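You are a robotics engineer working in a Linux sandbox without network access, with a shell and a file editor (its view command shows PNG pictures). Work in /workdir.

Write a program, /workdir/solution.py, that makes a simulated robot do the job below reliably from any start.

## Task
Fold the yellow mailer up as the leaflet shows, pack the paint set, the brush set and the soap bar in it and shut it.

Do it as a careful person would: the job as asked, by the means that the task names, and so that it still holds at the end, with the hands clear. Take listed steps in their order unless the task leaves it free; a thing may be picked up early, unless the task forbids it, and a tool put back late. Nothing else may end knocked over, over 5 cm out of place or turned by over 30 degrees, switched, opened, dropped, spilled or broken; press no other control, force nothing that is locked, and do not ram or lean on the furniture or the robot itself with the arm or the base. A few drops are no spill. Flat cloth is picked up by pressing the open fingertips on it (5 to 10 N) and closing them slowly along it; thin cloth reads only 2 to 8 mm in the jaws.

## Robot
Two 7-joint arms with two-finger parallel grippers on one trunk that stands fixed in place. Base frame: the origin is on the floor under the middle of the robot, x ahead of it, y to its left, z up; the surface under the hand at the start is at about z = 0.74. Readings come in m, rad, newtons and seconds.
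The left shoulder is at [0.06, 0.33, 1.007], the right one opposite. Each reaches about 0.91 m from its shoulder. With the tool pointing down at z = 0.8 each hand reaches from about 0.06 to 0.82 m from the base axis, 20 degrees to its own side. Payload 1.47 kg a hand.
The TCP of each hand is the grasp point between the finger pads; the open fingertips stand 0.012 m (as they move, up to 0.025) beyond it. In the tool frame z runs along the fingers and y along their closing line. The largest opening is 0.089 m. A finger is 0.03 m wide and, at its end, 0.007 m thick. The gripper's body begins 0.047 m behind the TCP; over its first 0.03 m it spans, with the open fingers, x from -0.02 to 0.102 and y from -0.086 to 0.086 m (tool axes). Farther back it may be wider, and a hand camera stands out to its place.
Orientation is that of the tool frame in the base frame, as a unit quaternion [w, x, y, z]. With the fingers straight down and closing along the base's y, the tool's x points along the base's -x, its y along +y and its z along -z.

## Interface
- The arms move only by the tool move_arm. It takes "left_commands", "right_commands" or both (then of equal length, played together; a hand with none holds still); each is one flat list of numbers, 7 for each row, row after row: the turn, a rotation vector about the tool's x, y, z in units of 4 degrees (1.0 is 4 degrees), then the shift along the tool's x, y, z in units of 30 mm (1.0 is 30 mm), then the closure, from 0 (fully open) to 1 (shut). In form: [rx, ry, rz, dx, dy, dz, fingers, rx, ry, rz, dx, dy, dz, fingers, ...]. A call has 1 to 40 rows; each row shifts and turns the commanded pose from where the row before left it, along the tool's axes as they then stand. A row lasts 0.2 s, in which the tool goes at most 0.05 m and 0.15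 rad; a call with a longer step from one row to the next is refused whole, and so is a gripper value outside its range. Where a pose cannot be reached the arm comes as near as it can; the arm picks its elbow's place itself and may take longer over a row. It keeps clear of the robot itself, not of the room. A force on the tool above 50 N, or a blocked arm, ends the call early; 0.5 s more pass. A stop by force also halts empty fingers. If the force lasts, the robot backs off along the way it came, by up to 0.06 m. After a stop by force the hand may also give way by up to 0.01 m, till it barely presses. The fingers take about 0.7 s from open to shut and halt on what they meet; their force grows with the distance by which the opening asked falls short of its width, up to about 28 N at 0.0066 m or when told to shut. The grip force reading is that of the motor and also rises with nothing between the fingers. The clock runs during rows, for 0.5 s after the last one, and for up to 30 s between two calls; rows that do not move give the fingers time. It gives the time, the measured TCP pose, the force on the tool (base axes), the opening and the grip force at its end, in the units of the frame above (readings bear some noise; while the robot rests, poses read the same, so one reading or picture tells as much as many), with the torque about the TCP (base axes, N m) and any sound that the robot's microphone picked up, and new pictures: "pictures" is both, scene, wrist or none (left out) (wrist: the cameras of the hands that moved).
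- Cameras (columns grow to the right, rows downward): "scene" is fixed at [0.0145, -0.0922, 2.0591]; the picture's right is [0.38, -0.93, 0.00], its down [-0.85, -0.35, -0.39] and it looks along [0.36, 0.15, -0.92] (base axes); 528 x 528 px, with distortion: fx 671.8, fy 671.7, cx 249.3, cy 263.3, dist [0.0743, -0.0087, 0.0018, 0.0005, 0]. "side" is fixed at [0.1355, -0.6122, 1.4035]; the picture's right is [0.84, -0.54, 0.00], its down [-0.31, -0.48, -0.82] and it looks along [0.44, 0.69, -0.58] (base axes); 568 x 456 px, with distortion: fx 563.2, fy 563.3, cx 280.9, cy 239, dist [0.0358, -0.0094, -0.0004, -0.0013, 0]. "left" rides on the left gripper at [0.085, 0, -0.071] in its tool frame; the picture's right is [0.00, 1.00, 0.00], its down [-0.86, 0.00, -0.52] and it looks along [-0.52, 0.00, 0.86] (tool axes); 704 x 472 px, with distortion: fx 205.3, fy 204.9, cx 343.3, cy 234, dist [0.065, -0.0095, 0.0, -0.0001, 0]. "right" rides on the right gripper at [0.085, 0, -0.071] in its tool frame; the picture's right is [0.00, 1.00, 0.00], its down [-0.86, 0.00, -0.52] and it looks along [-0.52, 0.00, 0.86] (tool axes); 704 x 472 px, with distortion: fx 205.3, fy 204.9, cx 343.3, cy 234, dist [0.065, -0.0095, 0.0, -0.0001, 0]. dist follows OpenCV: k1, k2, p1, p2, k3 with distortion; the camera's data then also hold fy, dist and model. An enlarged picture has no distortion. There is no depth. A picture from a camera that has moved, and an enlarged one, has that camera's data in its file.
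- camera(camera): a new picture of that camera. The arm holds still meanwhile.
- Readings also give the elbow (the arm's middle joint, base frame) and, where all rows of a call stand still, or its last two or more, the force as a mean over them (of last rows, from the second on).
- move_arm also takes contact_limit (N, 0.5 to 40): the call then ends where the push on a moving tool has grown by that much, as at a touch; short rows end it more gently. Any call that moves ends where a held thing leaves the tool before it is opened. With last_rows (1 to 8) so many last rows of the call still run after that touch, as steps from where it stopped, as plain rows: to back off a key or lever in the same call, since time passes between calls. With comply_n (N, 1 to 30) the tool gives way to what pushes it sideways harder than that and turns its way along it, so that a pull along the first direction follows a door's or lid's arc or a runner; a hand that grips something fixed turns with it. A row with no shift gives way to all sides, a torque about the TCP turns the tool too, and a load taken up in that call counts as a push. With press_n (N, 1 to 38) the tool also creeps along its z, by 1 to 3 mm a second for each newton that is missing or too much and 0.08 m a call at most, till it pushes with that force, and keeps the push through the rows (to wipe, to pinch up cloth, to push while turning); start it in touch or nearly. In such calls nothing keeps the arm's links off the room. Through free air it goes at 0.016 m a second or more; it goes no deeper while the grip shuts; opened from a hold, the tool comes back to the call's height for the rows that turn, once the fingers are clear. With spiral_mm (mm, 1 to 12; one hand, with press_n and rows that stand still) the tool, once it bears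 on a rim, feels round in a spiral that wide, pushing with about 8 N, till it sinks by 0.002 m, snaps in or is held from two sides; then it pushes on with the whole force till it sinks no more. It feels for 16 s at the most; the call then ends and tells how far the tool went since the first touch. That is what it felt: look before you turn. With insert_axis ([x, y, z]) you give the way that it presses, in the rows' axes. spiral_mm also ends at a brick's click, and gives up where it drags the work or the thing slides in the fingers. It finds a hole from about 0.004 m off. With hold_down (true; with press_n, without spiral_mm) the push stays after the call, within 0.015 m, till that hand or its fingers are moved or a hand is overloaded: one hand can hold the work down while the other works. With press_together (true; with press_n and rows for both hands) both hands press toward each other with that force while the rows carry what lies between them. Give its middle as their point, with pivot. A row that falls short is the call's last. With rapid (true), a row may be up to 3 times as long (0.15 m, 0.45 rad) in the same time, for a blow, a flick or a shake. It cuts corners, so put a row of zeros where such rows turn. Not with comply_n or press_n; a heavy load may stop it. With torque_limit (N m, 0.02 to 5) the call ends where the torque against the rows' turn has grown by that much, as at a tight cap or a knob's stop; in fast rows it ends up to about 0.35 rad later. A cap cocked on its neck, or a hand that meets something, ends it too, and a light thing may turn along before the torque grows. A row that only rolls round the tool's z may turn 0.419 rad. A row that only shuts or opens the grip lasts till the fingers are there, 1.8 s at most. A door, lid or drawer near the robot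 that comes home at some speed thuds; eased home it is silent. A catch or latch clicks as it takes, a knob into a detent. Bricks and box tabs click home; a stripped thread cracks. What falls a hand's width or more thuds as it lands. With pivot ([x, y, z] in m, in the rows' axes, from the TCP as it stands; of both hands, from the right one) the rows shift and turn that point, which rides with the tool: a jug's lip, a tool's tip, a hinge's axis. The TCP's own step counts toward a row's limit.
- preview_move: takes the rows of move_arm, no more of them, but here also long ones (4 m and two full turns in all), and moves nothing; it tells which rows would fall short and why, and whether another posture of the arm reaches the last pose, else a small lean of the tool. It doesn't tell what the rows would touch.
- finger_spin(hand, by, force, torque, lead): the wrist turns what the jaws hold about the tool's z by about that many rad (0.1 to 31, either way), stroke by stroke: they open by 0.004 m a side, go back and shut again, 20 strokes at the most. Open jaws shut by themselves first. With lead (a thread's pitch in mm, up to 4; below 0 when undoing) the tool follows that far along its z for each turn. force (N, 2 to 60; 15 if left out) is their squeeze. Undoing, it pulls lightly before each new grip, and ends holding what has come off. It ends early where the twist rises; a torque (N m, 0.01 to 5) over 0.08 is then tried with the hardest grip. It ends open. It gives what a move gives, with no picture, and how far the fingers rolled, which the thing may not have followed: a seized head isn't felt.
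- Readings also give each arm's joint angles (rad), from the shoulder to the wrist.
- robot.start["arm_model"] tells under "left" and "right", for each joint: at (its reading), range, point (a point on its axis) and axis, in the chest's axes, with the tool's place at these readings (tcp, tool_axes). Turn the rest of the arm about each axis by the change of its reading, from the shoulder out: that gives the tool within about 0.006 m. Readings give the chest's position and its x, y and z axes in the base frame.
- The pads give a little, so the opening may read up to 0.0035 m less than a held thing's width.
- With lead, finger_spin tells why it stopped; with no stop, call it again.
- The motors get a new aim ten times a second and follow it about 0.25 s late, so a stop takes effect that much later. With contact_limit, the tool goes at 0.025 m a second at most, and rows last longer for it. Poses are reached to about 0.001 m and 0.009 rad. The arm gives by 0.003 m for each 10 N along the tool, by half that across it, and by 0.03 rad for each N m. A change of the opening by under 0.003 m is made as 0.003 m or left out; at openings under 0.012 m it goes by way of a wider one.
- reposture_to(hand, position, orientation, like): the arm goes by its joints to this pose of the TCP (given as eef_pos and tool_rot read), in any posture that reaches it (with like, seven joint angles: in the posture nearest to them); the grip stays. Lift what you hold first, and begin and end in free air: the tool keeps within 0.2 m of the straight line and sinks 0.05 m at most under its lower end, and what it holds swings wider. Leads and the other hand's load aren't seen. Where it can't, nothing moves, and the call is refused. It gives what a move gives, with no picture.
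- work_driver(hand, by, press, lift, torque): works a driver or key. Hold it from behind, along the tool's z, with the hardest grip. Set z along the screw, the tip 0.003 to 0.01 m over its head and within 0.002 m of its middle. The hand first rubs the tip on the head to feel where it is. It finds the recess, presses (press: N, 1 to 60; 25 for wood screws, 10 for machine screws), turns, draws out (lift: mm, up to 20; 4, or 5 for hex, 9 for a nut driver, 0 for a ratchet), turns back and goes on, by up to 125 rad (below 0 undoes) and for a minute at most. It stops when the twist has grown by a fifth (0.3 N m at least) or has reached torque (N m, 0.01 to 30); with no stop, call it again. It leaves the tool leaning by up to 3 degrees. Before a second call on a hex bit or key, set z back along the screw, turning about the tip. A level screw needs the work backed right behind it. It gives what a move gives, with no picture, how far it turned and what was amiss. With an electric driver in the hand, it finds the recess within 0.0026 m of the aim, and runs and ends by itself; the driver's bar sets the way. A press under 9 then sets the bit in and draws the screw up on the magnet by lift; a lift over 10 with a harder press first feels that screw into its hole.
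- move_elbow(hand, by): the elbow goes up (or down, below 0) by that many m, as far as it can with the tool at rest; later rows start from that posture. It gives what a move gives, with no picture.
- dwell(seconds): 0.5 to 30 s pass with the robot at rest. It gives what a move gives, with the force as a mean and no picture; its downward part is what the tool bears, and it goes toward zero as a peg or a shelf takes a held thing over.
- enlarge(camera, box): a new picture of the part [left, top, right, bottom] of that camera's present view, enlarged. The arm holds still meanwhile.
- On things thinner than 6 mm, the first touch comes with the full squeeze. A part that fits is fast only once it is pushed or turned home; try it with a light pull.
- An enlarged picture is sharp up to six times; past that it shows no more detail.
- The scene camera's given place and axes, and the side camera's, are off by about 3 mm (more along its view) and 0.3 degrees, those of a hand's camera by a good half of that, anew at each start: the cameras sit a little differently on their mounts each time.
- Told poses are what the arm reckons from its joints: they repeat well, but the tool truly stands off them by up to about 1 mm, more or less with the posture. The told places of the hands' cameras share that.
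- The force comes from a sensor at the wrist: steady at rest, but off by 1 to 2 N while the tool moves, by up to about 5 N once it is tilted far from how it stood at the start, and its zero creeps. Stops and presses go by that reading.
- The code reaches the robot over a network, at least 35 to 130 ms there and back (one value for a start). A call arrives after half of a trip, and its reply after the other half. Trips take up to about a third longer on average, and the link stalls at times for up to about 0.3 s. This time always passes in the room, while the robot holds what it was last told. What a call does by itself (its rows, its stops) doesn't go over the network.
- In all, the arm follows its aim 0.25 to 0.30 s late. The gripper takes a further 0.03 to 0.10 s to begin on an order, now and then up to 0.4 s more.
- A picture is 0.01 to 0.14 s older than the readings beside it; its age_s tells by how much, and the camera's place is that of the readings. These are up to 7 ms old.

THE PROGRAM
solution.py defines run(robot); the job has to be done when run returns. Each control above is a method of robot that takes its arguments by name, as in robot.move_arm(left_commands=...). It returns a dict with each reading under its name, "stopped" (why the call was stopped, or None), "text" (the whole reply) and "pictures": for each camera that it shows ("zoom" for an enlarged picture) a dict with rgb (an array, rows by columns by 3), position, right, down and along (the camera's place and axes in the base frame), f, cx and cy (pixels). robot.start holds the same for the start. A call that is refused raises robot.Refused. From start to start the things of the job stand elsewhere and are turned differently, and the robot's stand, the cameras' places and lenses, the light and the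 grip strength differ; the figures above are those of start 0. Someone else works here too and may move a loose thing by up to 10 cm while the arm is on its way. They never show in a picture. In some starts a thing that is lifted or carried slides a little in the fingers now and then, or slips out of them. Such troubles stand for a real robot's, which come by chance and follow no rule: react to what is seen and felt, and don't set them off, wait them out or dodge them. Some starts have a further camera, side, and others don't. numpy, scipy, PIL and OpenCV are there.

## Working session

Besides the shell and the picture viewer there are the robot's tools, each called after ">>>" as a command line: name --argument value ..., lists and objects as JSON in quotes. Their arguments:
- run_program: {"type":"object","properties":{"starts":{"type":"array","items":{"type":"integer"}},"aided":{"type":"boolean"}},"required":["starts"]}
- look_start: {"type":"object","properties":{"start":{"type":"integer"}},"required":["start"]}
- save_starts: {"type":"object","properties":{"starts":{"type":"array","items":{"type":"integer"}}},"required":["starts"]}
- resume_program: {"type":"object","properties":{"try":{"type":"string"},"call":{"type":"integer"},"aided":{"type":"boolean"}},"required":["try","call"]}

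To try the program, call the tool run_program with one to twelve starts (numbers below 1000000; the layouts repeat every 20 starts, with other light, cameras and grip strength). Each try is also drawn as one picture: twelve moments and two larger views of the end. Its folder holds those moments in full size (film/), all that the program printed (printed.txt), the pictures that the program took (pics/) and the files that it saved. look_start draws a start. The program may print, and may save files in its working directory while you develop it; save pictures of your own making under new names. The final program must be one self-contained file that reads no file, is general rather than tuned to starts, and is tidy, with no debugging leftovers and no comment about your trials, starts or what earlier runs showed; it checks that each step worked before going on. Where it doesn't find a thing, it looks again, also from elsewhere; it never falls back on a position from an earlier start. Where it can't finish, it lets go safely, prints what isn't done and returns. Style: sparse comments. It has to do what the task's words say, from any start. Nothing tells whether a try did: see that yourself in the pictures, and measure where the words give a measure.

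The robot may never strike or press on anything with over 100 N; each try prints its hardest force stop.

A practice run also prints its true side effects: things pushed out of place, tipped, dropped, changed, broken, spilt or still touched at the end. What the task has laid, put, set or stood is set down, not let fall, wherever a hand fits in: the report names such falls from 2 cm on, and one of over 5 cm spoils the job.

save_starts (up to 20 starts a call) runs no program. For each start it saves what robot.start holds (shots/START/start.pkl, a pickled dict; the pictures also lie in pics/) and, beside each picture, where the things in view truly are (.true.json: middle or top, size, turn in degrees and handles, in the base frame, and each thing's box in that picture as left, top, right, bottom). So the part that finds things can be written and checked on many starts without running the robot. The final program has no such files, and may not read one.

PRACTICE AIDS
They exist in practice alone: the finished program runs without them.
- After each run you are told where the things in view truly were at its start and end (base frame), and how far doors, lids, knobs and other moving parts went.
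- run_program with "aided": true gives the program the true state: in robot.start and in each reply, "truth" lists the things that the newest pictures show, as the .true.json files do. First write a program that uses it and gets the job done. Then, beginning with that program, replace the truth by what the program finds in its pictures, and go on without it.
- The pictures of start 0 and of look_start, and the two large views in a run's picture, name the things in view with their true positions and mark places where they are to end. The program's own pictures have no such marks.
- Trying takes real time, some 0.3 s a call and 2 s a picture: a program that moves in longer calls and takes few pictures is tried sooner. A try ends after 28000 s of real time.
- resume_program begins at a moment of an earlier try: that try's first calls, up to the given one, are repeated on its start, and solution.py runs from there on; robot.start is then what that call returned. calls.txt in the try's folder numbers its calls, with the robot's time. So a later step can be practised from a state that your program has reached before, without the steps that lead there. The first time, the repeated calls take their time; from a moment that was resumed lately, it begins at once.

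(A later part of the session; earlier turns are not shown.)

```bash
cd /workdir && sed -n 270,530p src/job.py; cat src/main.py src/dev.py
```

```text
        self.set_down(hand, name, self.box @ place @ grip)
        del self.items[name]
        if name == "soap bar":
            # Pushed aside, it leaves room for the fingers that bring the paint set.
            self.move(hand, [Pose([u, 22, 36], R, 0), Pose([u, 22, 10], R), Pose([u, -13, 10], R), Pose([u, -5, 10], R)], speed=40)
        self.move(hand, Pose([-30, 0, 150], R))
        self.park(hand)
        self.look()
        self.check_items()
        need(name not in self.items, f"the {name} lies outside the mailer")

    def grip_seen(self, hand, name, grip):
        """The grip, corrected by how far the item has slid along the jaws."""
        held = self.pose(hand) @ grip.inverse()
        seen = self.sight.item([view for view in self.views if view.name == hand], name, held.p[:2], (120, 120), held.p[2])
        slid = (held.inverse() @ seen.p)[0] if seen else 0
        self.note(f"slid {seen and held.inverse() @ seen.p} true {TR.get(name) and held.inverse() @ (vec(*TR[name]['centre']) * 1e3 - Z * 740)}")
        return grip.moved(-X * slid)


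class Folder(Packer):
    def at_brink(self, slack=0):
        off = self.box.p - self.brink.p
        return abs(off[0]) < 4 + slack and abs(off[1]) < 15 + slack and abs(self.box.heading) < 3 + slack / 2

    def drag(self):
        """Slides and turns the blank toward the table's edge under the fingertips of both hands."""
        before, askew = self.box, wrap(self.box.heading, 90)
        twist = np.clip(-before.heading, -55 - askew, 55 - askew)
        goal = between(before, self.brink, -twist / before.heading if twist else 1)
        first = spots = drag_spots(round(before.heading / 90))
        touch = lambda places, z: {hand: [drag_touch(place @ spots[hand]).moved(Z * z) for place in places] for hand in SIDE}
        for hand, poses in touch([before], 40).items():
            self.travel(hand, poses[0])
        self.look()
        if apart(before, self.box) > 15 or self.in_the_way(True):
            return
        self.go(**touch([self.box], 6), speed=80)
        self.go(**touch([self.box], -4.5), speed=25, rest=1)
        for _ in range(5):
            way = apart(self.box, goal)
            self.go(**touch([between(self.box, goal, t) for t in steps(0, 1 + 2 / (way + 5), 40 / (way + 1))], -4.5), speed=80, rest=1)
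            self.note("dragged", *SIDE)
            self.box = goal
            self.look()
            spots = {hand: self.box.inverse() @ self.aimed[hand].p for hand in SIDE}
            near = self.at_brink() if apart(goal, self.brink) < 1 else apart(self.box, goal) < 30
            if near or max(np.linalg.norm((spots[hand] - first[hand])[:2]) for hand in SIDE) > 35:
                break
        self.go(**{hand: self.aimed[hand].moved(Z * 60) for hand in SIDE}, speed=120)

    def bring_to_edge(self):
        """Brings the blank's front wall over the table's edge; the left hand ends up holding the blank down."""
        for _ in range(10):
            self.clear(True)
            if not self.at_brink():
                self.drag()
                for hand in SIDE:
                    self.park(hand)
                if not self.at_brink():
                    continue
            self.hover("left", blank_hold().moved(Z * 40))
            self.move("left", blank_hold().moved(Z * 6), speed=80)
            self.move("left", blank_hold().moved(-Z * 3.5), speed=25, rest=1)
            self.press("left", 18, 2)
            self.look()
            if self.at_brink(4):
                return
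            self.leave("left", 40)
        raise Trouble("the mailer can't be brought to the table's edge")

    def scoop_front(self):
        self.bring_to_edge()
        self.approach("right", scoop(0, -9), 40, 200, 80)
        self.move("right", scoop(0, 2), speed=25)
        self.move("right", [scoop(a, 2 if a <= 30 else 1) for a in steps(0, 65, 5)], speed=40)
        self.note("scooped", *SIDE)
        self.move("right", [front_grip(65, -42, gap=8), front_grip(65, -42)], speed=30, rest=2)
        self.leave("left", 40)
        self.pinch("right", front_grip(65, -42), "front wall")
        self.park("left")

    def raise_front(self):
        angle = max(65, self.folds["front"])
        if angle > 65:
            self.take_front("right", angle, self.box, 0)
        else:
            self.scoop_front()
        self.box = (self.midway if self.midway.p[0] < 450 else self.brink).moved(Z * 1.5)
        self.move("right", front_grip(angle, -42), speed=80)
        self.move("right", [front_grip(a, -42) for a in steps(angle, 136, 7)], speed=80)
        self.dwell(25)
        self.move("right", [front_grip(a, -42) for a in steps(136, 80, 7)], speed=80)
        self.expect({"front": 80}, 3)
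        self.look()

    def raise_back(self):
        if "right" not in self.holding:
            if self.folds["back"] > 68:
                return
            self.take_front("right", 80, self.midway, 0)
        grip = self.box.inverse() @ self.aimed["right"]
        carry = lambda a: self.box @ hung(a) @ about(FRONT, Y, -0.3 * a) @ grip
        self.go(right=[carry(a) for a in steps(0, 28, 4)], speed=120)
        self.approach("left", hung(28) @ back_grip(0, 50), 100, speed=80)
        self.pinch("left", hung(28) @ back_grip(0), "back wall")
        down = steps(28, 0, 3)
        self.go(right=[carry(a) for a in down], left=[self.box @ hung(a) @ back_grip((28 - a) * 2.8) for a in down], speed=100)
        self.leave("right", 60, 30)
        self.travel("right", self.box @ Pose([-60, -300, 200], aim(-Z, -Y)), 200)
        self.park("right")
        self.move("left", [pitched((a - 78) * 0.15) @ back_grip(a) for a in steps(78, 136, 6)], speed=100)
        self.dwell(25)
        self.move("left", [pitched(max(0, a - 90) * 0.18) @ back_grip(a) for a in steps(136, 88, 6)], speed=100)
        self.leave("left", 100, 40)
        self.park("left")
        self.expect({"front": 80, "back": 78})
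        self.look()
        need(self.folds["back"] > 68, "the back wall doesn't stay up")

    def take_front(self, hand, angle, place, lean=12):
        """Takes the mailer by its front wall and slides it to a place."""
        side = SIDE[hand]
        grip = front_grip(angle, 42 * side, lean=lean, gap=40, side=side)
        self.hover(hand, grip.back(60))
        self.move(hand, grip, speed=120)
        self.pinch(hand, grip, "front wall")
        self.box = place
        self.move(hand, grip.opened(0), speed=80)

    def fold_ears(self, hand):
        side, holder = SIDE[hand], OTHER[hand]
        self.clear()
        self.take_front(holder, 84, self.bench)
        for end, most in ((1, 157), (-1, 150)):
            self.approach(hand, ear_push(side, end, -20), 60, HIGH if end > 0 else 100, 100)
            self.move(hand, [ear_push(side, end, a) for a in steps(-20, most, 12)], speed=70, rest=10)
            eased = ear_push(side, end, most - 30)
            self.move(hand, [eased, eased.back(70)], speed=100)
        self.park(hand)
        self.leave(holder, 60, 30)
        self.park(holder)
        self.expect({hand + " front ear": 83, hand + " back ear": 83, "front": 80, "back": 73}, 10)
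        self.look()
        need(min(self.folds[f"{hand} {end} ear"] for end in ("front", "back")) > 68, f"the {hand} ears don't stay in")

    def crease_side(self, far):
        """Rolls the mailer onto a side flap, so that the flap stays off the table afterwards."""
        hand, side = OTHER[far], SIDE[far]
        self.take_front(hand, np.clip(self.folds["front"], 84, 88), self.bench)
        grip = self.box.inverse() @ self.aimed[hand]
        rolls = [about(vec(0, 93 * side, 0), -side * X, a).moved(-side * Y * a * 1.7) @ grip for a in np.linspace(0, 60, 9)]
        self.move(hand, rolls[1:], speed=120, rest=5)
        self.move(hand, rolls[-2::-1], speed=120)
        self.leave(hand, 60, 30)
        self.expect({far + " outer": 27})

    def lock_tabs(self, hand):
        """Swings the inner wall's tabs over their slots; leaning the eased jaws keeps them there while the hand slides down."""
        side = SIDE[hand]
        self.move(hand, [side_roll(side, 155), side_pinch(side, 33, -5)], speed=40)
        self.note("low", hand)
        self.move(hand, [side_pinch(side, *s) for s in ((29, -4), (25, -2), (21, -1), (17, 0), (13, 0), (8, 0), (0, 0))], rest=3)
        self.note("pinched", hand)
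        if self.gap(hand) < 14:
            self.move(hand, [side_jaws(side, (-7, height), lean, 14) for height, lean in ((8, -6), (5, -11), (0, -6))], spin=3, rest=1)
            self.note("swept", hand)

    def roll_side(self, hand):
        side, holder = SIDE[hand], OTHER[hand]
        rolled = self.folds[hand + " top"] + self.folds[hand + " inner"] > 70
        self.clear()
        if self.folds[hand + " outer"] < 15:
            self.crease_side(hand)
        self.hover(holder, floor_hold(-side).back(80), 100)
        self.move(holder, floor_hold(-side).back(10), speed=80)
        self.move(holder, floor_hold(-side), speed=25)
        self.press(holder, 18)
        first = side_jaws(side, (-25, 85), 30, 88) if rolled else side_raise(side, 10).moved(side * Y * 30)
        self.go(**{hand: self.aimed[hand].opened(first.gap)})
        self.reposture(hand, self.box @ first.moved(Z * 150 + side * Y * 30), [-1.6, 1.3, 1.2, 2.45, -0.7, 0.7, -2.9])
        self.move(hand, first.moved(Z * 25))
        if rolled:
            self.move(hand, [first, side_roll(side, 105)], speed=40)
        else:
            self.move(hand, [first] + [side_raise(side, a) for a in np.arange(10, 91, 10)], speed=70)
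            self.move(hand, [side_roll(side, a) for a in steps(0, 85, 10)], speed=40)
        if self.folds[holder + " inner"] < 45:
            self.travel(holder, self.box @ ear_press(-side, 0).moved(Z * 5), 90)
            self.move(holder, [ear_press(-side, t) for t in np.linspace(0, 1, 6)], speed=15)
            self.press(holder, 14)
        self.move(hand, [side_roll(side, a) for a in steps(105 if rolled else 85, 145, 10)], speed=40)
        self.clicks = 0
        for _ in range(3):
            self.lock_tabs(hand)
            if self.clicks:
                break
        self.move(hand, side_pinch(side, 32, 0, 12).moved(side * Y * 8), speed=30)
        self.leave(hand, 70)
        need(self.clicks, f"the {hand} wall's tabs don't catch")
        self.leave(holder, 70)
        self.move(hand, [Pose([-4, 89 * side, z], DOWN, 0) for z in (82, 80, 78, 76, 66)], speed=30)
        self.press(hand, 27)
        self.note("seated", hand)
        self.leave(hand, 50)
        self.park(holder)
        self.park(hand)
        self.expect({f"{hand} {part}": 90 for part in ("outer", "top", "inner", "front ear", "back ear")}, 3)
        self.expect({"front": 89, "back": 89, holder + " front ear": self.folds[holder + " front ear"]}, 5)
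        self.look([{}, side_wall(hand, 50, 50, 64)])
        need(self.folds[hand + " outer"] > 80, f"the {hand} wall has sprung open")

    def fold_wings(self):
        lid = self.folds["lid"]
        grips = {hand: wing_grip(side, self.folds[hand + " wing"], lid, 50) for hand, side in SIDE.items()}
        self.travel("right", self.box @ grips["right"].back(70))
        self.hover("left", grips["left"].back(70))
        self.move("right", grips["right"].back(70))
        self.go(**{hand: self.box @ grip for hand, grip in grips.items()}, speed=70)
        self.go(**{hand: self.aimed[hand].opened(0) for hand in SIDE}, rest=4)
        need(all(1.5 < self.gap(hand) < 5 for hand in SIDE), "the lid's wings aren't in the hands")
        states = lambda wing: [(wing + (94 - wing) * t, lid) for t in steps(0, 1, 0.085)] + [(94, a) for a in steps(lid, 57, 5)]
        self.go(**{hand: [self.box @ wing_grip(side, *s) for s in states(self.folds[hand + " wing"])] for hand, side in SIDE.items()}, speed=80)
        self.dwell(20)
        self.go(**{hand: self.aimed[hand].opened(16) for hand in SIDE}, rest=1)
        self.go(**{hand: self.aimed[hand].back(50) for hand in SIDE}, speed=80)
        for hand in SIDE:
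            self.park(hand)
        self.expect({"lid": 32, "left wing": 86, "right wing": 86})
        self.look()
        need(min(self.folds[hand + " wing"] for hand in SIDE) > 75, "the lid's wings aren't in the mailer")

    def shut_lid(self):
        self.hover("right", rim_hold(-1).back(30))
        self.move("right", rim_hold(-1), speed=25)
        self.press("right", 16)
        lid = self.folds["lid"]
        self.approach("left", tuck_grip(lid, 0, 70), 70, speed=100)
        self.pinch("left", tuck_grip(lid, 0), "tuck flap")
        self.move("left", [tuck_grip(lid + (45 - lid) * a / 87, a) for a in steps(0, 87, 8)], speed=80)
        self.dwell(12)
        self.move("left", [tuck_grip(lid + (45 - lid) * (a - 52) / 35, a) for a in steps(87, 52, 8)], speed=80)
        self.leave("left", 60, 30)
        self.travel("left", self.box @ tuck_reach(15))
        self.move("left", [tuck_reach(a) for a in steps(15, 55, 8)], speed=60)
        self.move("left", [tuck_jaws(55, a) for a in steps(55, 113, 8)], speed=40)
        self.note("tuck", "left")
        self.move("left", [tuck_jaws(a, 113) for a in steps(55, 68, 3)], speed=30)
        self.move("left", [lid_push(a) for a in np.linspace(68, 93, 6)], speed=30, rest=1)
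        self.note("shut", "left")
        self.dwell(20)
        for hand in SIDE:
            self.leave(hand, 40)
            self.park(hand)
        self.expect({"lid": 90, "tuck": 89, "left wing": 89, "right wing": 89}, 8)
        self.look([{}, {"lid": 60, "tuck": 60}, {"lid": 80, "tuck": 60}])
        need(self.folds["lid"] > 86, "the lid doesn't stay shut")


def plan():
    """The steps: what each one does, its method and arguments, and the folds that a mishap in it may leave."""
    yield "find the mailer and the things to pack", "survey", (), []
    yield "raise the front wall", "raise_front", (), [{"front": a} for a in (0, 45, 80)]
    yield "raise the back wall", "raise_back", (), [{"back": a} for a in (0, 40, 78)]
    for hand in ("left", "right"):
        ears = [{hand + " back ear": back, hand + " front ear": front} for back, front in ((0, 0), (45, 0), (83, 0), (83, 45), (83, 83))]
        yield f"fold the {hand} ears in", "fold_ears", (hand,), ears
    for hand in ("right", "left"):
        walls = [side_wall(hand, *angles) for angles in ((0, 0, 0), (27, 0, 0), (50, 20, 20), (50, 50, 64), (90, 90, 88))]
        yield f"roll the {hand} wall over and lock it", "roll_side", (hand,), walls
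    for name in ITEMS:
        yield f"pack the {name}", "pack", (name,), []
    wings = [{"lid": lid, "left wing": wing, "right wing": wing} for lid, wing in ((0, 0), (0, 45), (30, 50), (32, 86))]
    yield "fold the lid's wings in", "fold_wings", (), wings
    yield "tuck the lid in", "shut_lid", (), [{"lid": lid, "tuck": tuck} for lid, tuck in ((32, 0), (32, 55), (60, 60), (90, 89))]


def run(robot):
    folder = Folder(robot)
    todo = list(plan())
    while todo and folder.attempt(*todo[0][1:]):
        todo.pop(0)
    print("Not done: " + "; ".join(step[0] for step in todo) if todo else "The mailer is packed and shut.")


import pickle, time, builtins
_LOG = open('log.txt', 'w', buffering=1)
def print(*a, **k):
    builtins.print(*a, **k, file=_LOG)
    if str(a[0]).startswith(('TROUBLE', '== done', 'Not done')): builtins.print(*a, **k)
np.set_printoptions(precision=1, suppress=True, linewidth=200)
JOINTS = [False]; HI = np.array([3.054, 2.06, 3.054, 3.16, 3.054, 3.1, 3.054]); LO = -np.array([3.054, 2.02, 3.054, 0.05, 3.054, 1.66, 3.054])
VERB = [False]; NC = [0]; TR = {}; NOW = {}; BASE = [0]
def _log(s, hands, stopped):
    for h in hands:
        m = s.pose(h); a = s.aimed[h]; e = m.tcp() - a.tcp(); ea = np.degrees(Rotation.from_matrix(a.R.T @ m.R).magnitude())
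        for l in s.last['text'].split('\n'):
            if l.startswith(h + ' hand') and 'stopped' not in l: print(f' #{NC[0]}', l[:190], np.array(s.last[h + '_joint angles']))
        q = np.array(s.last[h + '_joint angles']); near = (np.minimum(q - LO, HI - q) < 0.2).any()
        if near or JOINTS[0]: print(f' #{NC[0]} {h[0]} q', np.array2string(q, precision=2))
        if VERB[0] or stopped and 'as much as' not in stopped or np.linalg.norm(e) > 12 and s.force(h)[2] < 25 or ea > 4:
            print(f" #{NC[0]} t{s.last['clock']:.0f} {h[0]} {m.p} e{e} a{ea:.1f} F{s.force(h)} g{s.gap(h):.1f} {(stopped or '')[:110]}")
Arms.log = _log
_call = Arms.call
def _c(s, name, **kw):
    r = _call(s, name, **kw); NC[0] += 1; _take(r)
    if name == 'reposture_to' and (JOINTS[0] or kw['like'] == REST): print(f' #{NC[0]} reposture', kw['hand'], np.array(r[kw['hand'] + '_joint angles']))
    for l in r.get('text', '').split('\n'):
        if re.search('sound|click|thud|crack|heard', l): print(f' #{NC[0]} SOUND', l[:150])
    return r
def _take(r):
    for t in r.get('truth') or []:
        n = t['name'].replace('yellow mailer ', ''); TR[n] = t
        if 'now' in t: NOW[n] = t['now']
Arms.call = _c
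def _name(n): return n.replace(' wall', '').replace('lid wing', 'wing').replace(' flap', '')
def _sh(n): return ''.join(w[0] for w in n.split()) if ' ' in n else n
def _truth():
    if 'yellow mailer' not in TR: return None
    m = TR['yellow mailer']; return flat(m['centre'][0] * 1e3, m['centre'][1] * 1e3, m['yaw'] + 90)
def _angles(folds=None):
    return ' '.join(f"{_sh(_name(n))}:{a:.0f}" + (f"/{folds.get(_name(n), 0):.0f}" if folds and abs(folds.get(_name(n), 0) - a) > 3 else '') for n, a in sorted(NOW.items()) if (abs(a) > 2 and abs(a - 90) > 2.5) or folds and abs(folds.get(_name(n), 0) - a) > 3)
_look = Worker.look
def _l(s, *a, **k):
    NOW.clear(); TR.pop('yellow mailer', None); before = (s.box, dict(s.folds), dict(s.loose), s.sight.drift.copy(), s.sight.trust.copy())
    try: return _look(s, *a, **k)
    finally:
        t = _truth(); b = s.box or flat(0, 0, 0)
        pickle.dump(dict(pictures={v.name: v.picture for v in s.views}, box=before[0] and (before[0].p, before[0].heading), folds=before[1], loose=before[2], drift=before[3], trust=before[4], cloth=s.sight.cloth,
                         truth=t and (t.p, t.heading), now={_name(n): a for n, a in NOW.items()}), open(f'look_{NC[0]:03d}.pkl', 'wb'))
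        print(f'  look #{NC[0]} {s.sight.share:.2f} {vec(*b.p[:2], b.heading)}', *([] if t is None else ['err', vec(*(b.p - t.p)[:2], wrap(b.heading - t.heading)), 'tilt %d' % TR['yellow mailer']['tilt'] if TR['yellow mailer']['tilt'] else '', _angles(s.folds)]))
Worker.look = _l
PEEK = [False]
def _note(s, tag, *hands):
    more = []
    if PEEK[0]:
        NOW.clear(); s.call('camera', camera='scene')
        for h in hands[:1]: s.call('camera', camera=h)
        t = _truth(); more = [t and vec(*t.p[:2], t.heading), ' '.join(f"{_sh(_name(n))}:{a:.1f}" for n, a in sorted(NOW.items()) if abs(a) > 2), s.last.get('sound') or '']; keep(s)
    print('  ', tag, f'#{NC[0]}', *[f"{h[0]} {(s.box.inverse() @ s.pose(h)).p} g{s.gap(h):.1f} F{s.force(h)}" for h in hands], *more)
Arms.note = _note
def _pack(v):
    if isinstance(v, Pose): return ('Pose', v.p, v.R, v.gap)
    return {k: _pack(x) for k, x in v.items()} if isinstance(v, dict) else v
def _unpack(v):
    if isinstance(v, tuple) and len(v) == 4 and isinstance(v[0], str): return Pose(*v[1:])
    return {k: _unpack(x) for k, x in v.items()} if isinstance(v, dict) else v
def keep(A):
    d = {k: _pack(v) for k, v in vars(A).items() if k not in ('robot', 'last', 'sight', 'views')}
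    pickle.dump((d, A.sight.drift, A.sight.trust, A.sight.cloth), open(f'state_{NC[0]:03d}.pkl', 'wb'))
def restore(A, run, call):
    import glob
    d, A.sight.drift, A.sight.trust, A.sight.cloth = pickle.load(open(glob.glob(f'/workdir/runs/{run}*/state_{call:03d}.pkl')[0], 'rb'))
    vars(A).update({k: _unpack(v) for k, v in d.items()}); NC[0] = call
def stages(A, first=0, last=99):
    for i, s in list(enumerate(plan()))[first:last + 1]:
        keep(A); print(f'== {i} {s[1:3]} #{NC[0]} t{A.last["clock"]:.0f}', time.strftime('%M:%S'))
        if not A.attempt(*s[1:]): return print('Not done', s[0], NC[0])
    keep(A); print('== done', NC[0], 'mishaps', MISHAPS)
MISHAPS = []
_let = Worker.let_go
def _lg(s):
    import sys
    e = sys.exc_info()[1]; MISHAPS.append(f'#{NC[0]} {str(e)[:50]}'); print('  MISHAP', f'#{NC[0]}', *[f'{h[0]} {s.pose(h).p} g{s.gap(h):.1f} F{s.force(h)} {np.array(s.last[h + "_joint angles"])}' for h in SIDE])
    NOW.clear(); s.shoot(); print('   truly', _angles(), *[f"{n} {vec(*TR[n]['centre']) * 1e3 - Z * 740}" for n in ITEMS if n in TR]); keep(s)
    _let(s)
Worker.let_go = _lg
def preview(A, hand, poses):
    t = [A.aimed[hand]] + poses
    r = A.robot.preview_move(**{hand + '_commands': [x for a, b in zip(t, t[1:]) for x in A.row(a, b)]})
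    return r['text'] if isinstance(r, dict) else str(r)
def run(robot):
    A = Folder(robot)
    try: trial(A)
    except (Trouble, robot.Refused) as e:
        print('TROUBLE', f'#{NC[0]}', e, *[np.array(A.last[h + '_joint angles']) for h in SIDE]); NOW.clear(); A.shoot(); print(_angles())
```

```bash
cd /workdir && dev/log 052:8; dev/log 052:19 | tail -60; cat dev/show.py; cat /tmp/v.py /tmp/t.py
```

```text
#### runs/052_start8
== 0 ('survey', ()) #0 t0 33:09
  look #5 0.97 [551.4  30.3 -14.2] err [ 0.4 -0.7 -0.2]  
== 1 ('raise_front', ()) #5 t18 33:35
 #12 t34 l [521.7 389.7  41.6] e[  1.7 -20.3   2.6] a18.5 F[-0.5  0.1  0. ] g36.4 stopped in row 9 (left hand): the held thing left the tool; the commanded pose is now the measured one
raise front: stopped in row 9 (left hand): the held thing left the tool; the commanded pose is now the measured one
  MISHAP #12 l [521.7 389.7  41.6] g36.4 F[-0.5  0.1  0. ] [ 0.   0.2 -0.2  2.2  0.1  0.7  0.1] r [ 399.8 -369.3  264.9] g88.8 F[0.3 0.6 0.2] [ 0.2 -0.3 -0.6  2.3  0.4  1.4  1.1]
   truly  soap bar [525. 371.   9.] paint set [732. 356.   9.] brush set [ 573. -369.    8.]
  look #22 0.98 [551.4  30.3 -14.2] err [ 0.4 -0.7 -0.2]  
   down soap bar #31 l [-123.7  360.1    6.5] g40.0 F[-0.7 -0.1  0.7]
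   down paint set #43 l [-146.5  451.7    9. ] g52.0 F[0.1 0.2 0.2]
   down brush set #55 r [  77.8 -433.2    5.9] g30.0 F[0.2 0.  0.4]
  look #63 0.98 [551.2  30.1 -14.3] err [ 0.2 -0.9 -0.3]  
   dragged #66 l [-72.8 145.7   3.8] g0.0 F[2.7 1.  5.5] r [  20.8 -219.     3.8] g0.0 F[-1.   2.7  8.6]
  look #69 0.97 [528.1   9.   -6.4] err [ 0.1 -1.  -0.4]  
  look #77 0.98 [528.    8.7  -6.2] err [ 1.  -1.3 -0.2]  
   dragged #80 l [-30.6 178.3   3.7] g0.0 F[2.9 1.1 5.8] r [  11.3 -195.8    3.7] g0.0 F[-0.2  2.6  7.7]
  look #83 0.97 [519.1   4.9  -3.3] err [ 0.1 -1.1 -0.3]  
   dragged #84 l [-38.  176.6   3. ] g0.0 F[3.2 1.  6.7] r [   8.5 -197.4    3.9] g0.0 F[0.5 2.5 7.7]
  look #87 0.97 [509.9   0.7  -1.1] err [ 0.9 -1.3 -0.1]  
  look #94 0.97 [509.1   0.9  -1.1] err [ 0.1 -1.1 -0.1]  
 #100 t178 l [533.9  38.8   5.3] e[ 4.  -1.6 11.6] a1.1 F[-0.1  1.9 15.7] g71.6 
 #101 t179 l [534.1  38.7   5. ] e[ 5.1 -1.7 12.2] a1.3 F[ 0.3  2.5 17. ] g71.6 
  look #104 0.98 [509.5   0.4  -1. ] err [ 0.5 -0.6  0. ]  
   scooped #108 l [25.2 38.9  4.9] g71.6 F[ 3.3  1.9 16.2] r [-65.4 -44.3  42.3] g30.4 F[-2.7 -1.2 -1.1]
 #110 t193 l [534.7  39.4  31.1] e[-1.6 -0.9 -0.4] a0.3 F[-0.1  0.   0.1] g69.1 stopped in row 2 (left hand): the held thing left the tool; the commanded pose is now the measured one
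  look #120 0.97 [505.9  -3.3  -0. ] err [-0.1 -1.3 -0. ]  front:79
== 2 ('raise_back', ()) #120 t232 38:07
 #130 reposture right [ 0.1 -0.3 -0.5  2.3  0.4  1.4  1.1]
 #131 l q [ 1.29  1.6  -1.18  2.34  2.96  2.36 -3.06]
 #137 reposture left [ 0.1 -0.3 -0.6  2.3  0.4  1.4  1.1]
  look #140 0.96 [507.4  -0.6  -0.1] err [ 0.4 -1.6 -0.1]  
== 3 ('fold_ears', ('left',)) #140 t301 40:14
  look #144 0.95 [507.2  -1.2  -0.1] err [ 0.2 -2.2 -0.1]  back:78 front:79
  look #163 0.97 [520.3  -0.4  -0. ] err [ 1.3 -1.4 -0. ]  lbe:84 lfe:82
== 4 ('fold_ears', ('right',)) #163 t341 41:31
  look #167 0.88 [520.    0.1   0.1] err [ 1.  -0.9  0.1]  back:72 front:80 lbe:84 lfe:82
  look #186 0.98 [521.3   0.2  -0. ] err [ 1.3 -1.8 -0. ]  lbe:84 lfe:82 rfe:82
== 5 ('roll_side', ('right',)) #186 t382 42:53
  look #190 0.89 [521.    0.7  -0. ] err [ 1.  -1.3 -0. ]  back:72 front:80/84 lbe:84 lfe:82 rbe:83 rfe:82
  look #202 0.83 [521.1  -0.1  -0.1] err [ 0.1 -1.1 -0.1]  back:71 front:80/84 lbe:84 lfe:82 rbe:82 rfe:81
 #210 r q [-1.45  1.4   1.32  2.2  -0.69  0.83 -2.9 ]
   low #220 r [ -5.8 -81.9   8.5] g32.9 F[-0.1  0.8  1.9]
   pinched #221 r [ -6.  -90.2   9.7] g9.2 F[0.3 0.  3.1]
 #222 SOUND heard: click, click
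   swept #222 r [ -6.2 -92.9   4.2] g13.7 F[-0.5  0.2  5.2]
   seated #228 r [ -4.2 -87.9  65.4] g0.0 F[-6.8 -3.9 24.2]
 #233 reposture right [ 0.1 -0.3 -0.5  2.3  0.4  1.4  1.1]
  look #236 0.96 [524.8  -1.9  -0.8] err [ 0.8 -1.9  0.2]  lfe:80/85
== 6 ('roll_side', ('left',)) #236 t470 44:58
  look #240 0.95 [524.6  -1.5  -0.8] err [ 0.6 -1.5  0.2]  lfe:80/85
 #245 t483 r [458.  -53.4 125.8] e[ 0.6 -9.6 -5.4] a9.8 F[ 0.1 -0.7 -0.1] g0.0 stopped in row 7 (right hand): the held thing left the tool; the commanded pose is now the measured one
roll side: stopped in row 7 (right hand): the held thing left the tool; the commanded pose is now the measured one
  MISHAP #245 l [400.5 369.8 265.3] g88.8 F[-0.1 -0.3 -0.1] [ 0.  -0.3 -0.5  2.3  0.4  1.4  1.1] r [458.  -53.4 125.8] g0.0 F[ 0.1 -0.7 -0.1] [ 0.8  0.5  0.1  1.6 -0.5  1.5  2.6]
   truly lfe:81 soap bar [522. 410.   9.] paint set [520. 504.   9.] brush set [ 522. -408.    8.]
  look #254 0.95 [518.6 -16.9  -0.9] err [ 1.6 -1.9  0.1]  lfe:81/85 lo:5
  look #258 0.97 [518.3 -16.3  -0.9] err [ 1.3 -1.3  0.1]  lfe:81/85
  look #270 0.96 [519.8   0.4  -0.4] err [-0.2 -1.6 -0.4]  lfe:82
 #278 l q [-1.45  1.4   1.32  2.19 -0.68  0.84 -2.91]
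   low #282 l [-5.5 83.2  9.3] g33.1 F[-0.3  2.6  4.1]
   pinched #283 l [-5.3 92.6 10.2] g9.2 F[-0.2  3.3  3.7]
 #284 SOUND heard: click, click
   swept #284 l [-5.3 92.6  4. ] g14.9 F[0.7 2.5 4.7]
 #287 t549 r [513.  -46.8  55.6] e[  0.4   1.5 -10.6] a0.4 F[-0.1  0.3  0.3] g30.0 stopped in row 3 (right hand): the held thing left the tool; the commanded pose is now the measured one
   seated #292 l [-4.1 88.4 64.9] g0.0 F[-7.3  7.3 26.7]
 #296 reposture left [ 0.1 -0.3 -0.5  2.3  0.4  1.4  1.1]
  look #299 0.92 [522.6  -0.1  -0.5] err [ 1.6 -3.1 -0.5]  li:86/90 lt:93
== 7 ('pack', ('soap bar',)) #299 t572 47:22
 #308 l q [ 0.18  0.22  0.07  2.27 -0.03  0.65 -2.88]
  look #311 0.93 [520.3   0.6  -0.4] err [-0.7 -2.4 -0.4]  li:86/90 lt:93
 #312 l q [ 0.18  0.21  0.07  2.29 -0.02  0.65 -2.88]
   slid [  1.5   2.3 -36.4] true [1.1 0.3 5.6] #312
   down soap bar #315 l [ -5.8 -19.2  15.1] g40.0 F[ 0.5 -0.1  0.2]
  look #323 0.93 [522.3  -2.4  -0.1] err [ 1.3 -2.4 -0.1]  li:86/90 lt:93
== 8 ('pack', ('paint set',)) #323 t620 48:09
pack: the paint set isn't seen
  MISHAP #345 l [400.7 368.8 265.6] g88.8 F[ 0.1 -0.3 -0.2] [-0.3 -0.3 -0.2  2.2  0.5  1.5  1. ] r [ 398.8 -369.4  264.5] g88.8 F[-0.2  0.4  0.5] [ 0.4 -0.4 -0.8  2.3  0.3  1.4  1.2]
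   truly li:86 lt:93 soap bar [514. -44.  12.] paint set [520. 504.   9.] brush set [ 522. -408.    8.]
  look #353 0.91 [522.7  -2.3  -0. ] err [ 1.7 -2.3 -0. ]  li:86/90 lt:93
pack: the paint set isn't seen
  MISHAP #375 l [401.1 368.9 265.8] g88.8 F[-0.1 -0.5  0. ] [-0.3 -0.3 -0.2  2.2  0.5  1.5  1. ] r [ 398.8 -369.3  265. ] g88.8 F[-0.2  0.4  0.6] [ 0.4 -0.4 -0.8  2.3  0.3  1.4  1.2]
   truly li:86 lt:93 soap bar [514. -44.  12.] paint set [520. 504.   9.] brush set [ 522. -408.    8.]
  look #383 0.96 [522.6  -2.5  -0.1] err [ 1.6 -2.5 -0.1]  li:86/90 lt:93
pack: the paint set isn't seen
  MISHAP #405 l [401.6 367.8 265.6] g86.8 F[-0.1 -0.3 -0.1] [-0.3 -0.3 -0.2  2.2  0.5  1.5  1. ] r [ 399.2 -369.1  264.8] g88.8 F[-0.1  0.7  0.7] [ 0.4 -0.4 -0.8  2.3  0.3  1.4  1.2]
   truly li:86 lt:93 soap bar [514. -44.  12.] paint set [520. 504.   9.] brush set [ 522. -408.    8.]
  look #413 0.93 [522.8  -3.   -0. ] err [ 1.8 -3.  -0. ]  li:86/90 lt:93
pack: the paint set isn't seen
  MISHAP #455 l [401.9 368.2 266.2] g88.8 F[-0.1 -0.6 -0.1] [-0.3 -0.3 -0.2  2.2  0.5  1.5  1. ] r [ 399.6 -369.2  265.1] g88.8 F[-0.4  0.7  1. ] [ 0.4 -0.4 -0.8  2.3  0.3  1.4  1.2]
   truly li:86 lt:93 soap bar [514. -44.  12.] paint set [520. 504.   9.] brush set [ 522. -408.    8.]
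  look #463 0.91 [522.5  -2.5  -0.1] err [ 1.5 -2.5 -0.1]  li:86/90 lt:93
pack: the paint set isn't seen
  MISHAP #485 l [399.7 369.8 264.9] g88.3 F[-0.1 -0.4 -0.2] [-0.3 -0.3 -0.2  2.2  0.5  1.5  1. ] r [ 399.8 -368.6  265. ] g88.8 F[-0.3  0.8  1.1] [ 0.4 -0.4 -0.8  2.3  0.3  1.4  1.2]
   truly li:86 lt:93 soap bar [514. -44.  12.] paint set [520. 504.   9.] brush set [ 522. -408.    8.]
Not done pack the paint set 490
  look #237 0.95 [523.8  -1.2  -0.7] err [ 0.8 -2.2  0.3]  lbe:84 lfe:79/84
== 6 ('roll_side', ('left',)) #237 t488 45:27
  look #241 0.96 [523.6  -0.6  -0.7] err [ 0.6 -1.6  0.3]  lfe:79/84
  look #253 0.96 [519.    1.3  -0.3] err [ 0.  -0.7 -0.3]  lfe:81/84
 #261 l q [-1.45  1.4   1.31  2.19 -0.68  0.84 -2.91]
   low #265 l [-6.3 82.6  8.8] g32.4 F[1.1 0.4 1.9]
   pinched #266 l [-6.  90.6 10.1] g9.3 F[0.7 2.5 3. ]
 #267 SOUND heard: click, click
   swept #267 l [-5.8 92.7  4.6] g13.5 F[-0.2  0.1  6. ]
 #270 t548 r [512.5 -46.1  55.7] e[ 0.6  1.3 -9.9] a0.3 F[ 0.  -0.5  0.3] g30.0 stopped in row 3 (right hand): the held thing left the tool; the commanded pose is now the measured one
   seated #275 l [-3.9 88.1 66. ] g0.0 F[-7.5  5.8 26. ]
 #279 reposture left [ 0.1 -0.3 -0.5  2.3  0.4  1.4  1.1]
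  look #282 0.94 [521.    1.7  -0. ] err [ 1.  -1.3 -0. ]  li:86/90 lt:93
== 7 ('pack', ('soap bar',)) #282 t571 47:26
 #291 l q [ 0.18  0.21  0.07  2.29 -0.03  0.64 -2.87]
  look #294 0.93 [520.5   1.3  -0.1] err [ 0.5 -1.7 -0.1]  li:86/90 lt:93
 #295 l q [ 0.18  0.21  0.07  2.29 -0.03  0.64 -2.87]
   slid [  0.1   0.7 -36.3] true [ 2.1 -1.   9.7] #295
   down soap bar #298 l [ -6.7 -19.   11.2] g39.9 F[0.3 0.  0.5]
  look #306 0.90 [521.2  -1.    0.2] err [ 0.2 -2.   0.2]  li:86/90 lt:93
== 8 ('pack', ('paint set',)) #306 t620 48:16
pack: the paint set isn't seen
  MISHAP #348 l [400.  369.3 262.2] g87.3 F[-0.4  0.1 -0.1] [-0.3 -0.3 -0.2  2.3  0.5  1.5  1. ] r [ 399.6 -369.9  264.9] g88.8 F[ 0.2 -0.2 -0.1] [ 0.  -0.3 -0.4  2.3  0.4  1.4  1. ]
   truly li:86 lt:93 soap bar [512. -43.  12.] paint set [523. 511.   9.] brush set [ 522. -411.    8.]
  look #356 0.94 [521.   -0.9   0.1] err [ 0.  -1.9  0.1]  li:86/90 lt:93
pack: the paint set isn't seen
  MISHAP #378 l [400.2 368.6 261.9] g87.6 F[-0.4  0.   0. ] [-0.3 -0.3 -0.2  2.3  0.5  1.5  1. ] r [ 399.7 -369.5  265. ] g88.8 F[ 0.2 -0.5 -0.4] [ 0.  -0.3 -0.5  2.3  0.4  1.4  1.1]
   truly li:86 lt:93 soap bar [512. -43.  12.] paint set [523. 511.   9.] brush set [ 522. -411.    8.]
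  look #386 0.93 [521.1  -1.2   0.1] err [ 0.1 -2.2  0.1]  li:86/90 lt:93
pack: the paint set couldn't be picked up
  MISHAP #436 l [400.6 371.  263. ] g86.4 F[-0.3  0.4  0.3] [-0.3 -0.3 -0.2  2.2  0.5  1.5  1. ] r [ 399.9 -369.5  265. ] g88.8 F[ 0.3 -0.8  0. ] [ 0.  -0.3 -0.4  2.3  0.4  1.4  1.1]
   truly li:86 lt:93 soap bar [512. -43.  12.] paint set [523. 511.   9.] brush set [ 522. -411.    8.]
  look #444 0.94 [521.1  -0.8   0.1] err [ 0.1 -1.8  0.1]  li:86/90 lt:93
pack: the paint set couldn't be picked up
  MISHAP #494 l [399.9 370.1 265.2] g88.5 F[-0.2  0.2  0. ] [-0.3 -0.3 -0.2  2.2  0.5  1.5  1. ] r [ 399.9 -369.5  265. ] g88.8 F[ 0.4 -0.8  0.1] [ 0.  -0.3 -0.4  2.3  0.4  1.4  1.1]
   truly li:86 lt:93 soap bar [512. -43.  12.] paint set [523. 511.   9.] brush set [ 522. -411.    8.]
  look #502 0.95 [521.2  -0.7   0.1] err [ 0.2 -1.7  0.1]  li:86/90 lt:93
  look #514 0.95 [520.6  -1.    0. ] err [-0.4 -2.   0. ]  li:86/90 lt:93
   slid [  0.1   0.7 -36.8] true [ 4.2 -1.2 11.2] #515
   down paint set #518 l [ 3.  17.9 14.6] g51.9 F[0.1 0.7 0.3]
 #523 reposture left [ 0.1 -0.3 -0.5  2.3  0.4  1.4  1.1]
  look #526 0.92 [520.8  -1.    0.1] err [-0.2 -2.   0.1]  li:86/90 lt:93
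== 9 ('pack', ('brush set',)) #526 t963 53:26
  look #538 0.90 [520.9  -1.5   0.2] err [-0.1 -2.5  0.2]  li:86/90
   slid [  0.1  -1.9 -39.2] true [ 1.8 -0.2  7.8] #539
   down brush set #542 r [-10.6  -0.2  28. ] g30.0 F[ 0.5 -0.9  0.7]
  look #549 0.88 [521.   -1.2   0.1] err [-0.  -2.2  0.1]  li:86/90 lt:93
== 10 ('fold_wings', ()) #549 t997 54:03
  look #554 0.85 [521.   -1.    0.2] err [-0.  -2.   0.2]  li:86/90 lt:93
 #559 l q [ 1.4   0.25 -0.58  2.54 -2.11  0.84  2.92]
 #561 l q [ 1.4   0.25 -0.57  2.54 -2.11  0.85  2.93]
 #564 reposture left [ 0.1 -0.3 -0.5  2.3  0.4  1.4  1.1]
 #566 reposture right [ 0.1 -0.3 -0.5  2.3  0.4  1.4  1.1]
  look #569 0.85 [522.3  -2.4   0.3] err [-1.7 -2.4  0.3]  li:86/90 lw:86 lt:93 rw:86
== 11 ('shut_lid', ()) #569 t1060 55:43
  look #573 0.78 [523.1  -2.1   0.5] err [-0.9 -2.1  0.5]  lw:86 lid:32 rw:86
   tuck #588 l [-28.4  48.  106.8] g42.0 F[-2.5  0.8  2.8]
   shut #590 l [-56.8  48.2  57.6] g66.3 F[0.1 1.3 3.8]
  look #598 0.93 [525.9  -1.7  -0.1] err [ 0.9 -1.7 -0.1]  li:86/90 lt:93
== done 598 mishaps ["#348 the paint set isn't seen", "#378 the paint set isn't seen", "#436 the paint set couldn't be picked up", "#494 the paint set couldn't be picked up"]
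import sys,glob
from PIL import Image
# show.py RUNNO [pattern] [cols] [size] : montage of a run's pictures -> /tmp/a.png
a=sys.argv[1].split(':'); d=sorted(glob.glob(f'/workdir/runs/{int(a[0]):03d}_'+('start'+a[1] if a[1:] else '*')))
fs=[]
for x in d:
  for p in (sys.argv[2] if len(sys.argv)>2 else '*zoom').split(','): fs+=sorted(glob.glob(f'{x}/pics/{p}.png'))
c=int(sys.argv[3]) if len(sys.argv)>3 else 3; S=int(sys.argv[4]) if len(sys.argv)>4 else 440
if len(sys.argv)>5: fs=eval('fs['+sys.argv[5]+']')
ims=[Image.open(f).convert('RGB') for f in fs]
ims=[i.resize((S,int(S*i.height/i.width)),Image.LANCZOS) for i in ims]; H=max(i.height for i in ims)
W=Image.new('RGB',(S*min(c,len(ims)),H*((len(ims)+c-1)//c)))
for k,i in enumerate(ims): W.paste(i,(k%c*S,k//c*H))
W.save('/tmp/a.png'); print([f.split('/')[-1][:-4] for f in fs])
import pickle,json,time
exec(open('/workdir/src/core.py').read()+open('/workdir/src/fold.py').read()+open('/workdir/src/sight.py').read())
np.set_printoptions(precision=1,suppress=True,linewidth=200)
def start(s):
    st=pickle.load(open(f'/workdir/shots/{s}/start.pkl','rb')); T={}
    for c in ('scene','left','right','side'):
        for t in json.load(open(f'/workdir/shots/{s}/pics/000_{c}.true.json'))['things']: T[t['name']]=t
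    return st,T
def tp(t,add=0): return flat(t['centre'][0]*1e3,t['centre'][1]*1e3,t['yaw']+add)
exec(open('/tmp/v.py').read())
import glob
for f in sorted(glob.glob('/workdir/runs/051_start6/look_*.pkl'))[::3]+['/workdir/runs/051_start6/look_402.pkl','/workdir/runs/051_start6/look_250.pkl']:
    d=pickle.load(open(f,'rb')); S=Sight(); S.drift,S.trust,S.cloth=d['drift'],d['trust'],d['cloth']
    V=[S.view(n,p) for n,p in d['pictures'].items()]; b=d['box'] and flat(*d['box'][0][:2],d['box'][1])
    t=time.time(); r=S.follow(V,b,[d['folds']],d['loose']); t1=time.time()-t
    t=time.time(); it={n:S.item(V,n) for n in ITEMS}; 
    print(f[-7:],round(S.share,2),round(t1,1),round(time.time()-t,1),{n[:4]:i and i.p[:2].round().tolist() for n,i in it.items()})
    if '402' in f or '250' in f:
        for o in ([{"lid":60,"tuck":60},{"lid":80,"tuck":60},{"lid":90,"tuck":89}] if '402' in f else [side_wall('right',50,50,64),side_wall('right',90,90,90)]):
            S.drift,S.trust=d['drift'],d['trust']; r=S.follow(V,b,[{**d['folds'],**o}],{**d['loose'],**dict.fromkeys(o,12)}); print('   ',o,round(S.share,3),r and {k:round(r[1][k]) for k in o})
```

```bash
cd /workdir && ls runs/052_start8/pics | grep png | awk -F_ '$1>=320 && $1<=346' | tr '\n' ' '; ls runs/052_start8 | head -50; python3 dev/show.py 052:8 '32[5-9]_left,33[0-9]_left,32[7-9]_scene' 3 600
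```

```text
331_scene.png 332_left.png 333_right.png 335_left.png 343_scene.png 344_left.png 345_right.png calls.txt
film
film.png
log.txt
look_005.pkl
look_022.pkl
look_063.pkl
look_069.pkl
look_077.pkl
look_083.pkl
look_087.pkl
look_094.pkl
look_104.pkl
look_120.pkl
look_140.pkl
look_144.pkl
look_163.pkl
look_167.pkl
look_186.pkl
look_190.pkl
look_202.pkl
look_236.pkl
look_240.pkl
look_254.pkl
look_258.pkl
look_270.pkl
look_299.pkl
look_311.pkl
look_323.pkl
look_353.pkl
look_383.pkl
look_413.pkl
look_463.pkl
pics
printed.txt
solution.py
state_000.pkl
state_005.pkl
state_015.pkl
state_120.pkl
state_140.pkl
state_163.pkl
state_186.pkl
state_236.pkl
state_248.pkl
state_299.pkl
state_323.pkl
state_348.pkl
state_378.pkl
state_408.pkl
['332_left', '335_left']
```

View /tmp/a.png

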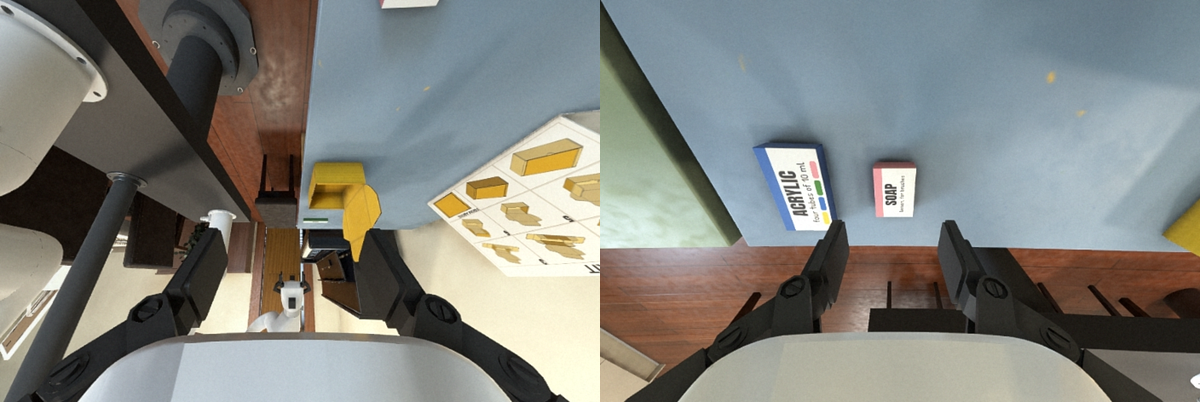

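```bash
cd /workdir && ls runs/052_start8/pics | grep png | tr '\n' ' '; sed -n 322,348p runs/052_start8/calls.txt | cut -c1-150
```

```text
000_left.png 000_right.png 000_scene.png 000_side.png 005_scene.png 006_left.png 007_right.png 010_left.png 017_scene.png 018_left.png 019_right.png 025_scene.png 026_left.png 027_right.png 030_left.png 046_left.png 062_right.png 079_scene.png 080_left.png 081_right.png 085_scene.png 086_left.png 087_right.png 095_scene.png 096_left.png 097_right.png 101_scene.png 102_left.png 103_right.png 105_scene.png 106_left.png 107_right.png 113_scene.png 114_left.png 115_right.png 123_scene.png 124_left.png 125_right.png 142_scene.png 143_left.png 144_right.png 165_scene.png 166_left.png 167_right.png 169_scene.png 170_left.png 171_right.png 190_scene.png 191_left.png 192_right.png 194_scene.png 195_left.png 196_right.png 214_scene.png 215_left.png 216_right.png 218_scene.png 219_left.png 220_right.png 230_scene.png 231_left.png 232_right.png 266_scene.png 267_left.png 268_right.png 270_scene.png 271_left.png 272_right.png 278_scene.png 279_left.png 280_right.png 284_scene.png 285_left.png 286_right.png 288_scene.png 289_left.png 290_right.png 300_scene.png 301_left.png 302_right.png 331_scene.png 332_left.png 333_right.png 335_left.png 343_scene.png 344_left.png 345_right.png 355_scene.png 356_left.png 357_right.png 359_left.png 361_scene.png 362_left.png 363_right.png 365_scene.png 366_left.png 369_scene.png 370_right.png 373_scene.png 374_left.png 377_scene.png 378_right.png 380_scene.png 381_left.png 382_right.png 385_scene.png 386_left.png 387_right.png 389_left.png 391_scene.png 392_left.png 393_right.png 395_scene.png 396_left.png 399_scene.png 400_right.png 403_scene.png 404_left.png 407_scene.png 408_right.png 410_scene.png 411_left.png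 412_right.png 415_scene.png 416_left.png 417_right.png 419_left.png 421_scene.png 422_left.png 423_right.png 425_scene.png 426_left.png 429_scene.png 430_right.png 433_scene.png 434_left.png 437_scene.png 438_right.png 440_scene.png 441_left.png 442_right.png 445_scene.png 446_left.png 447_right.png 449_left.png 451_scene.png 452_left.png 453_right.png 455_scene.png 456_left.png 459_left.png 461_scene.png 462_left.png 463_right.png 465_scene.png 466_left.png 469_left.png 471_scene.png 472_left.png 473_right.png 475_scene.png 476_left.png 479_scene.png 480_right.png 483_scene.png 484_left.png 487_scene.png 488_right.png 490_scene.png 491_left.png 492_right.png 495_scene.png 496_left.png 497_right.png 499_left.png 501_scene.png 502_left.png 503_right.png 505_scene.png 506_left.png 509_scene.png 510_right.png 513_scene.png 514_left.png 517_scene.png 518_right.png 520_scene.png 521_left.png 522_right.png 322 619.8 s camera
323 619.9 s camera
324 626.4 s move_arm
325 626.4 s camera
326 630.5 s move_arm
327 630.5 s camera
328 630.6 s camera
329 630.7 s camera
330 634.6 s move_arm
331 634.6 s camera
332 634.7 s camera
333 638.5 s move_arm
334 641.9 s move_arm
335 642.0 s camera
336 642.1 s camera
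337 645.9 s move_arm
338 649.3 s move_arm
339 649.3 s camera
340 649.4 s camera
341 653.1 s move_arm
342 656.5 s move_arm
343 656.5 s camera
344 656.6 s camera
345 660.5 s move_arm
346 660.6 s camera
347 660.7 s camera
348 660.8 s camera
```

```bash
cd /workdir && python3 dev/show.py 052:8 '359_left,361_scene,362_left,366_left,374_left,365_scene' 3 600
```

```text
['359_left', '361_scene', '362_left', '366_left', '374_left', '365_scene']
```

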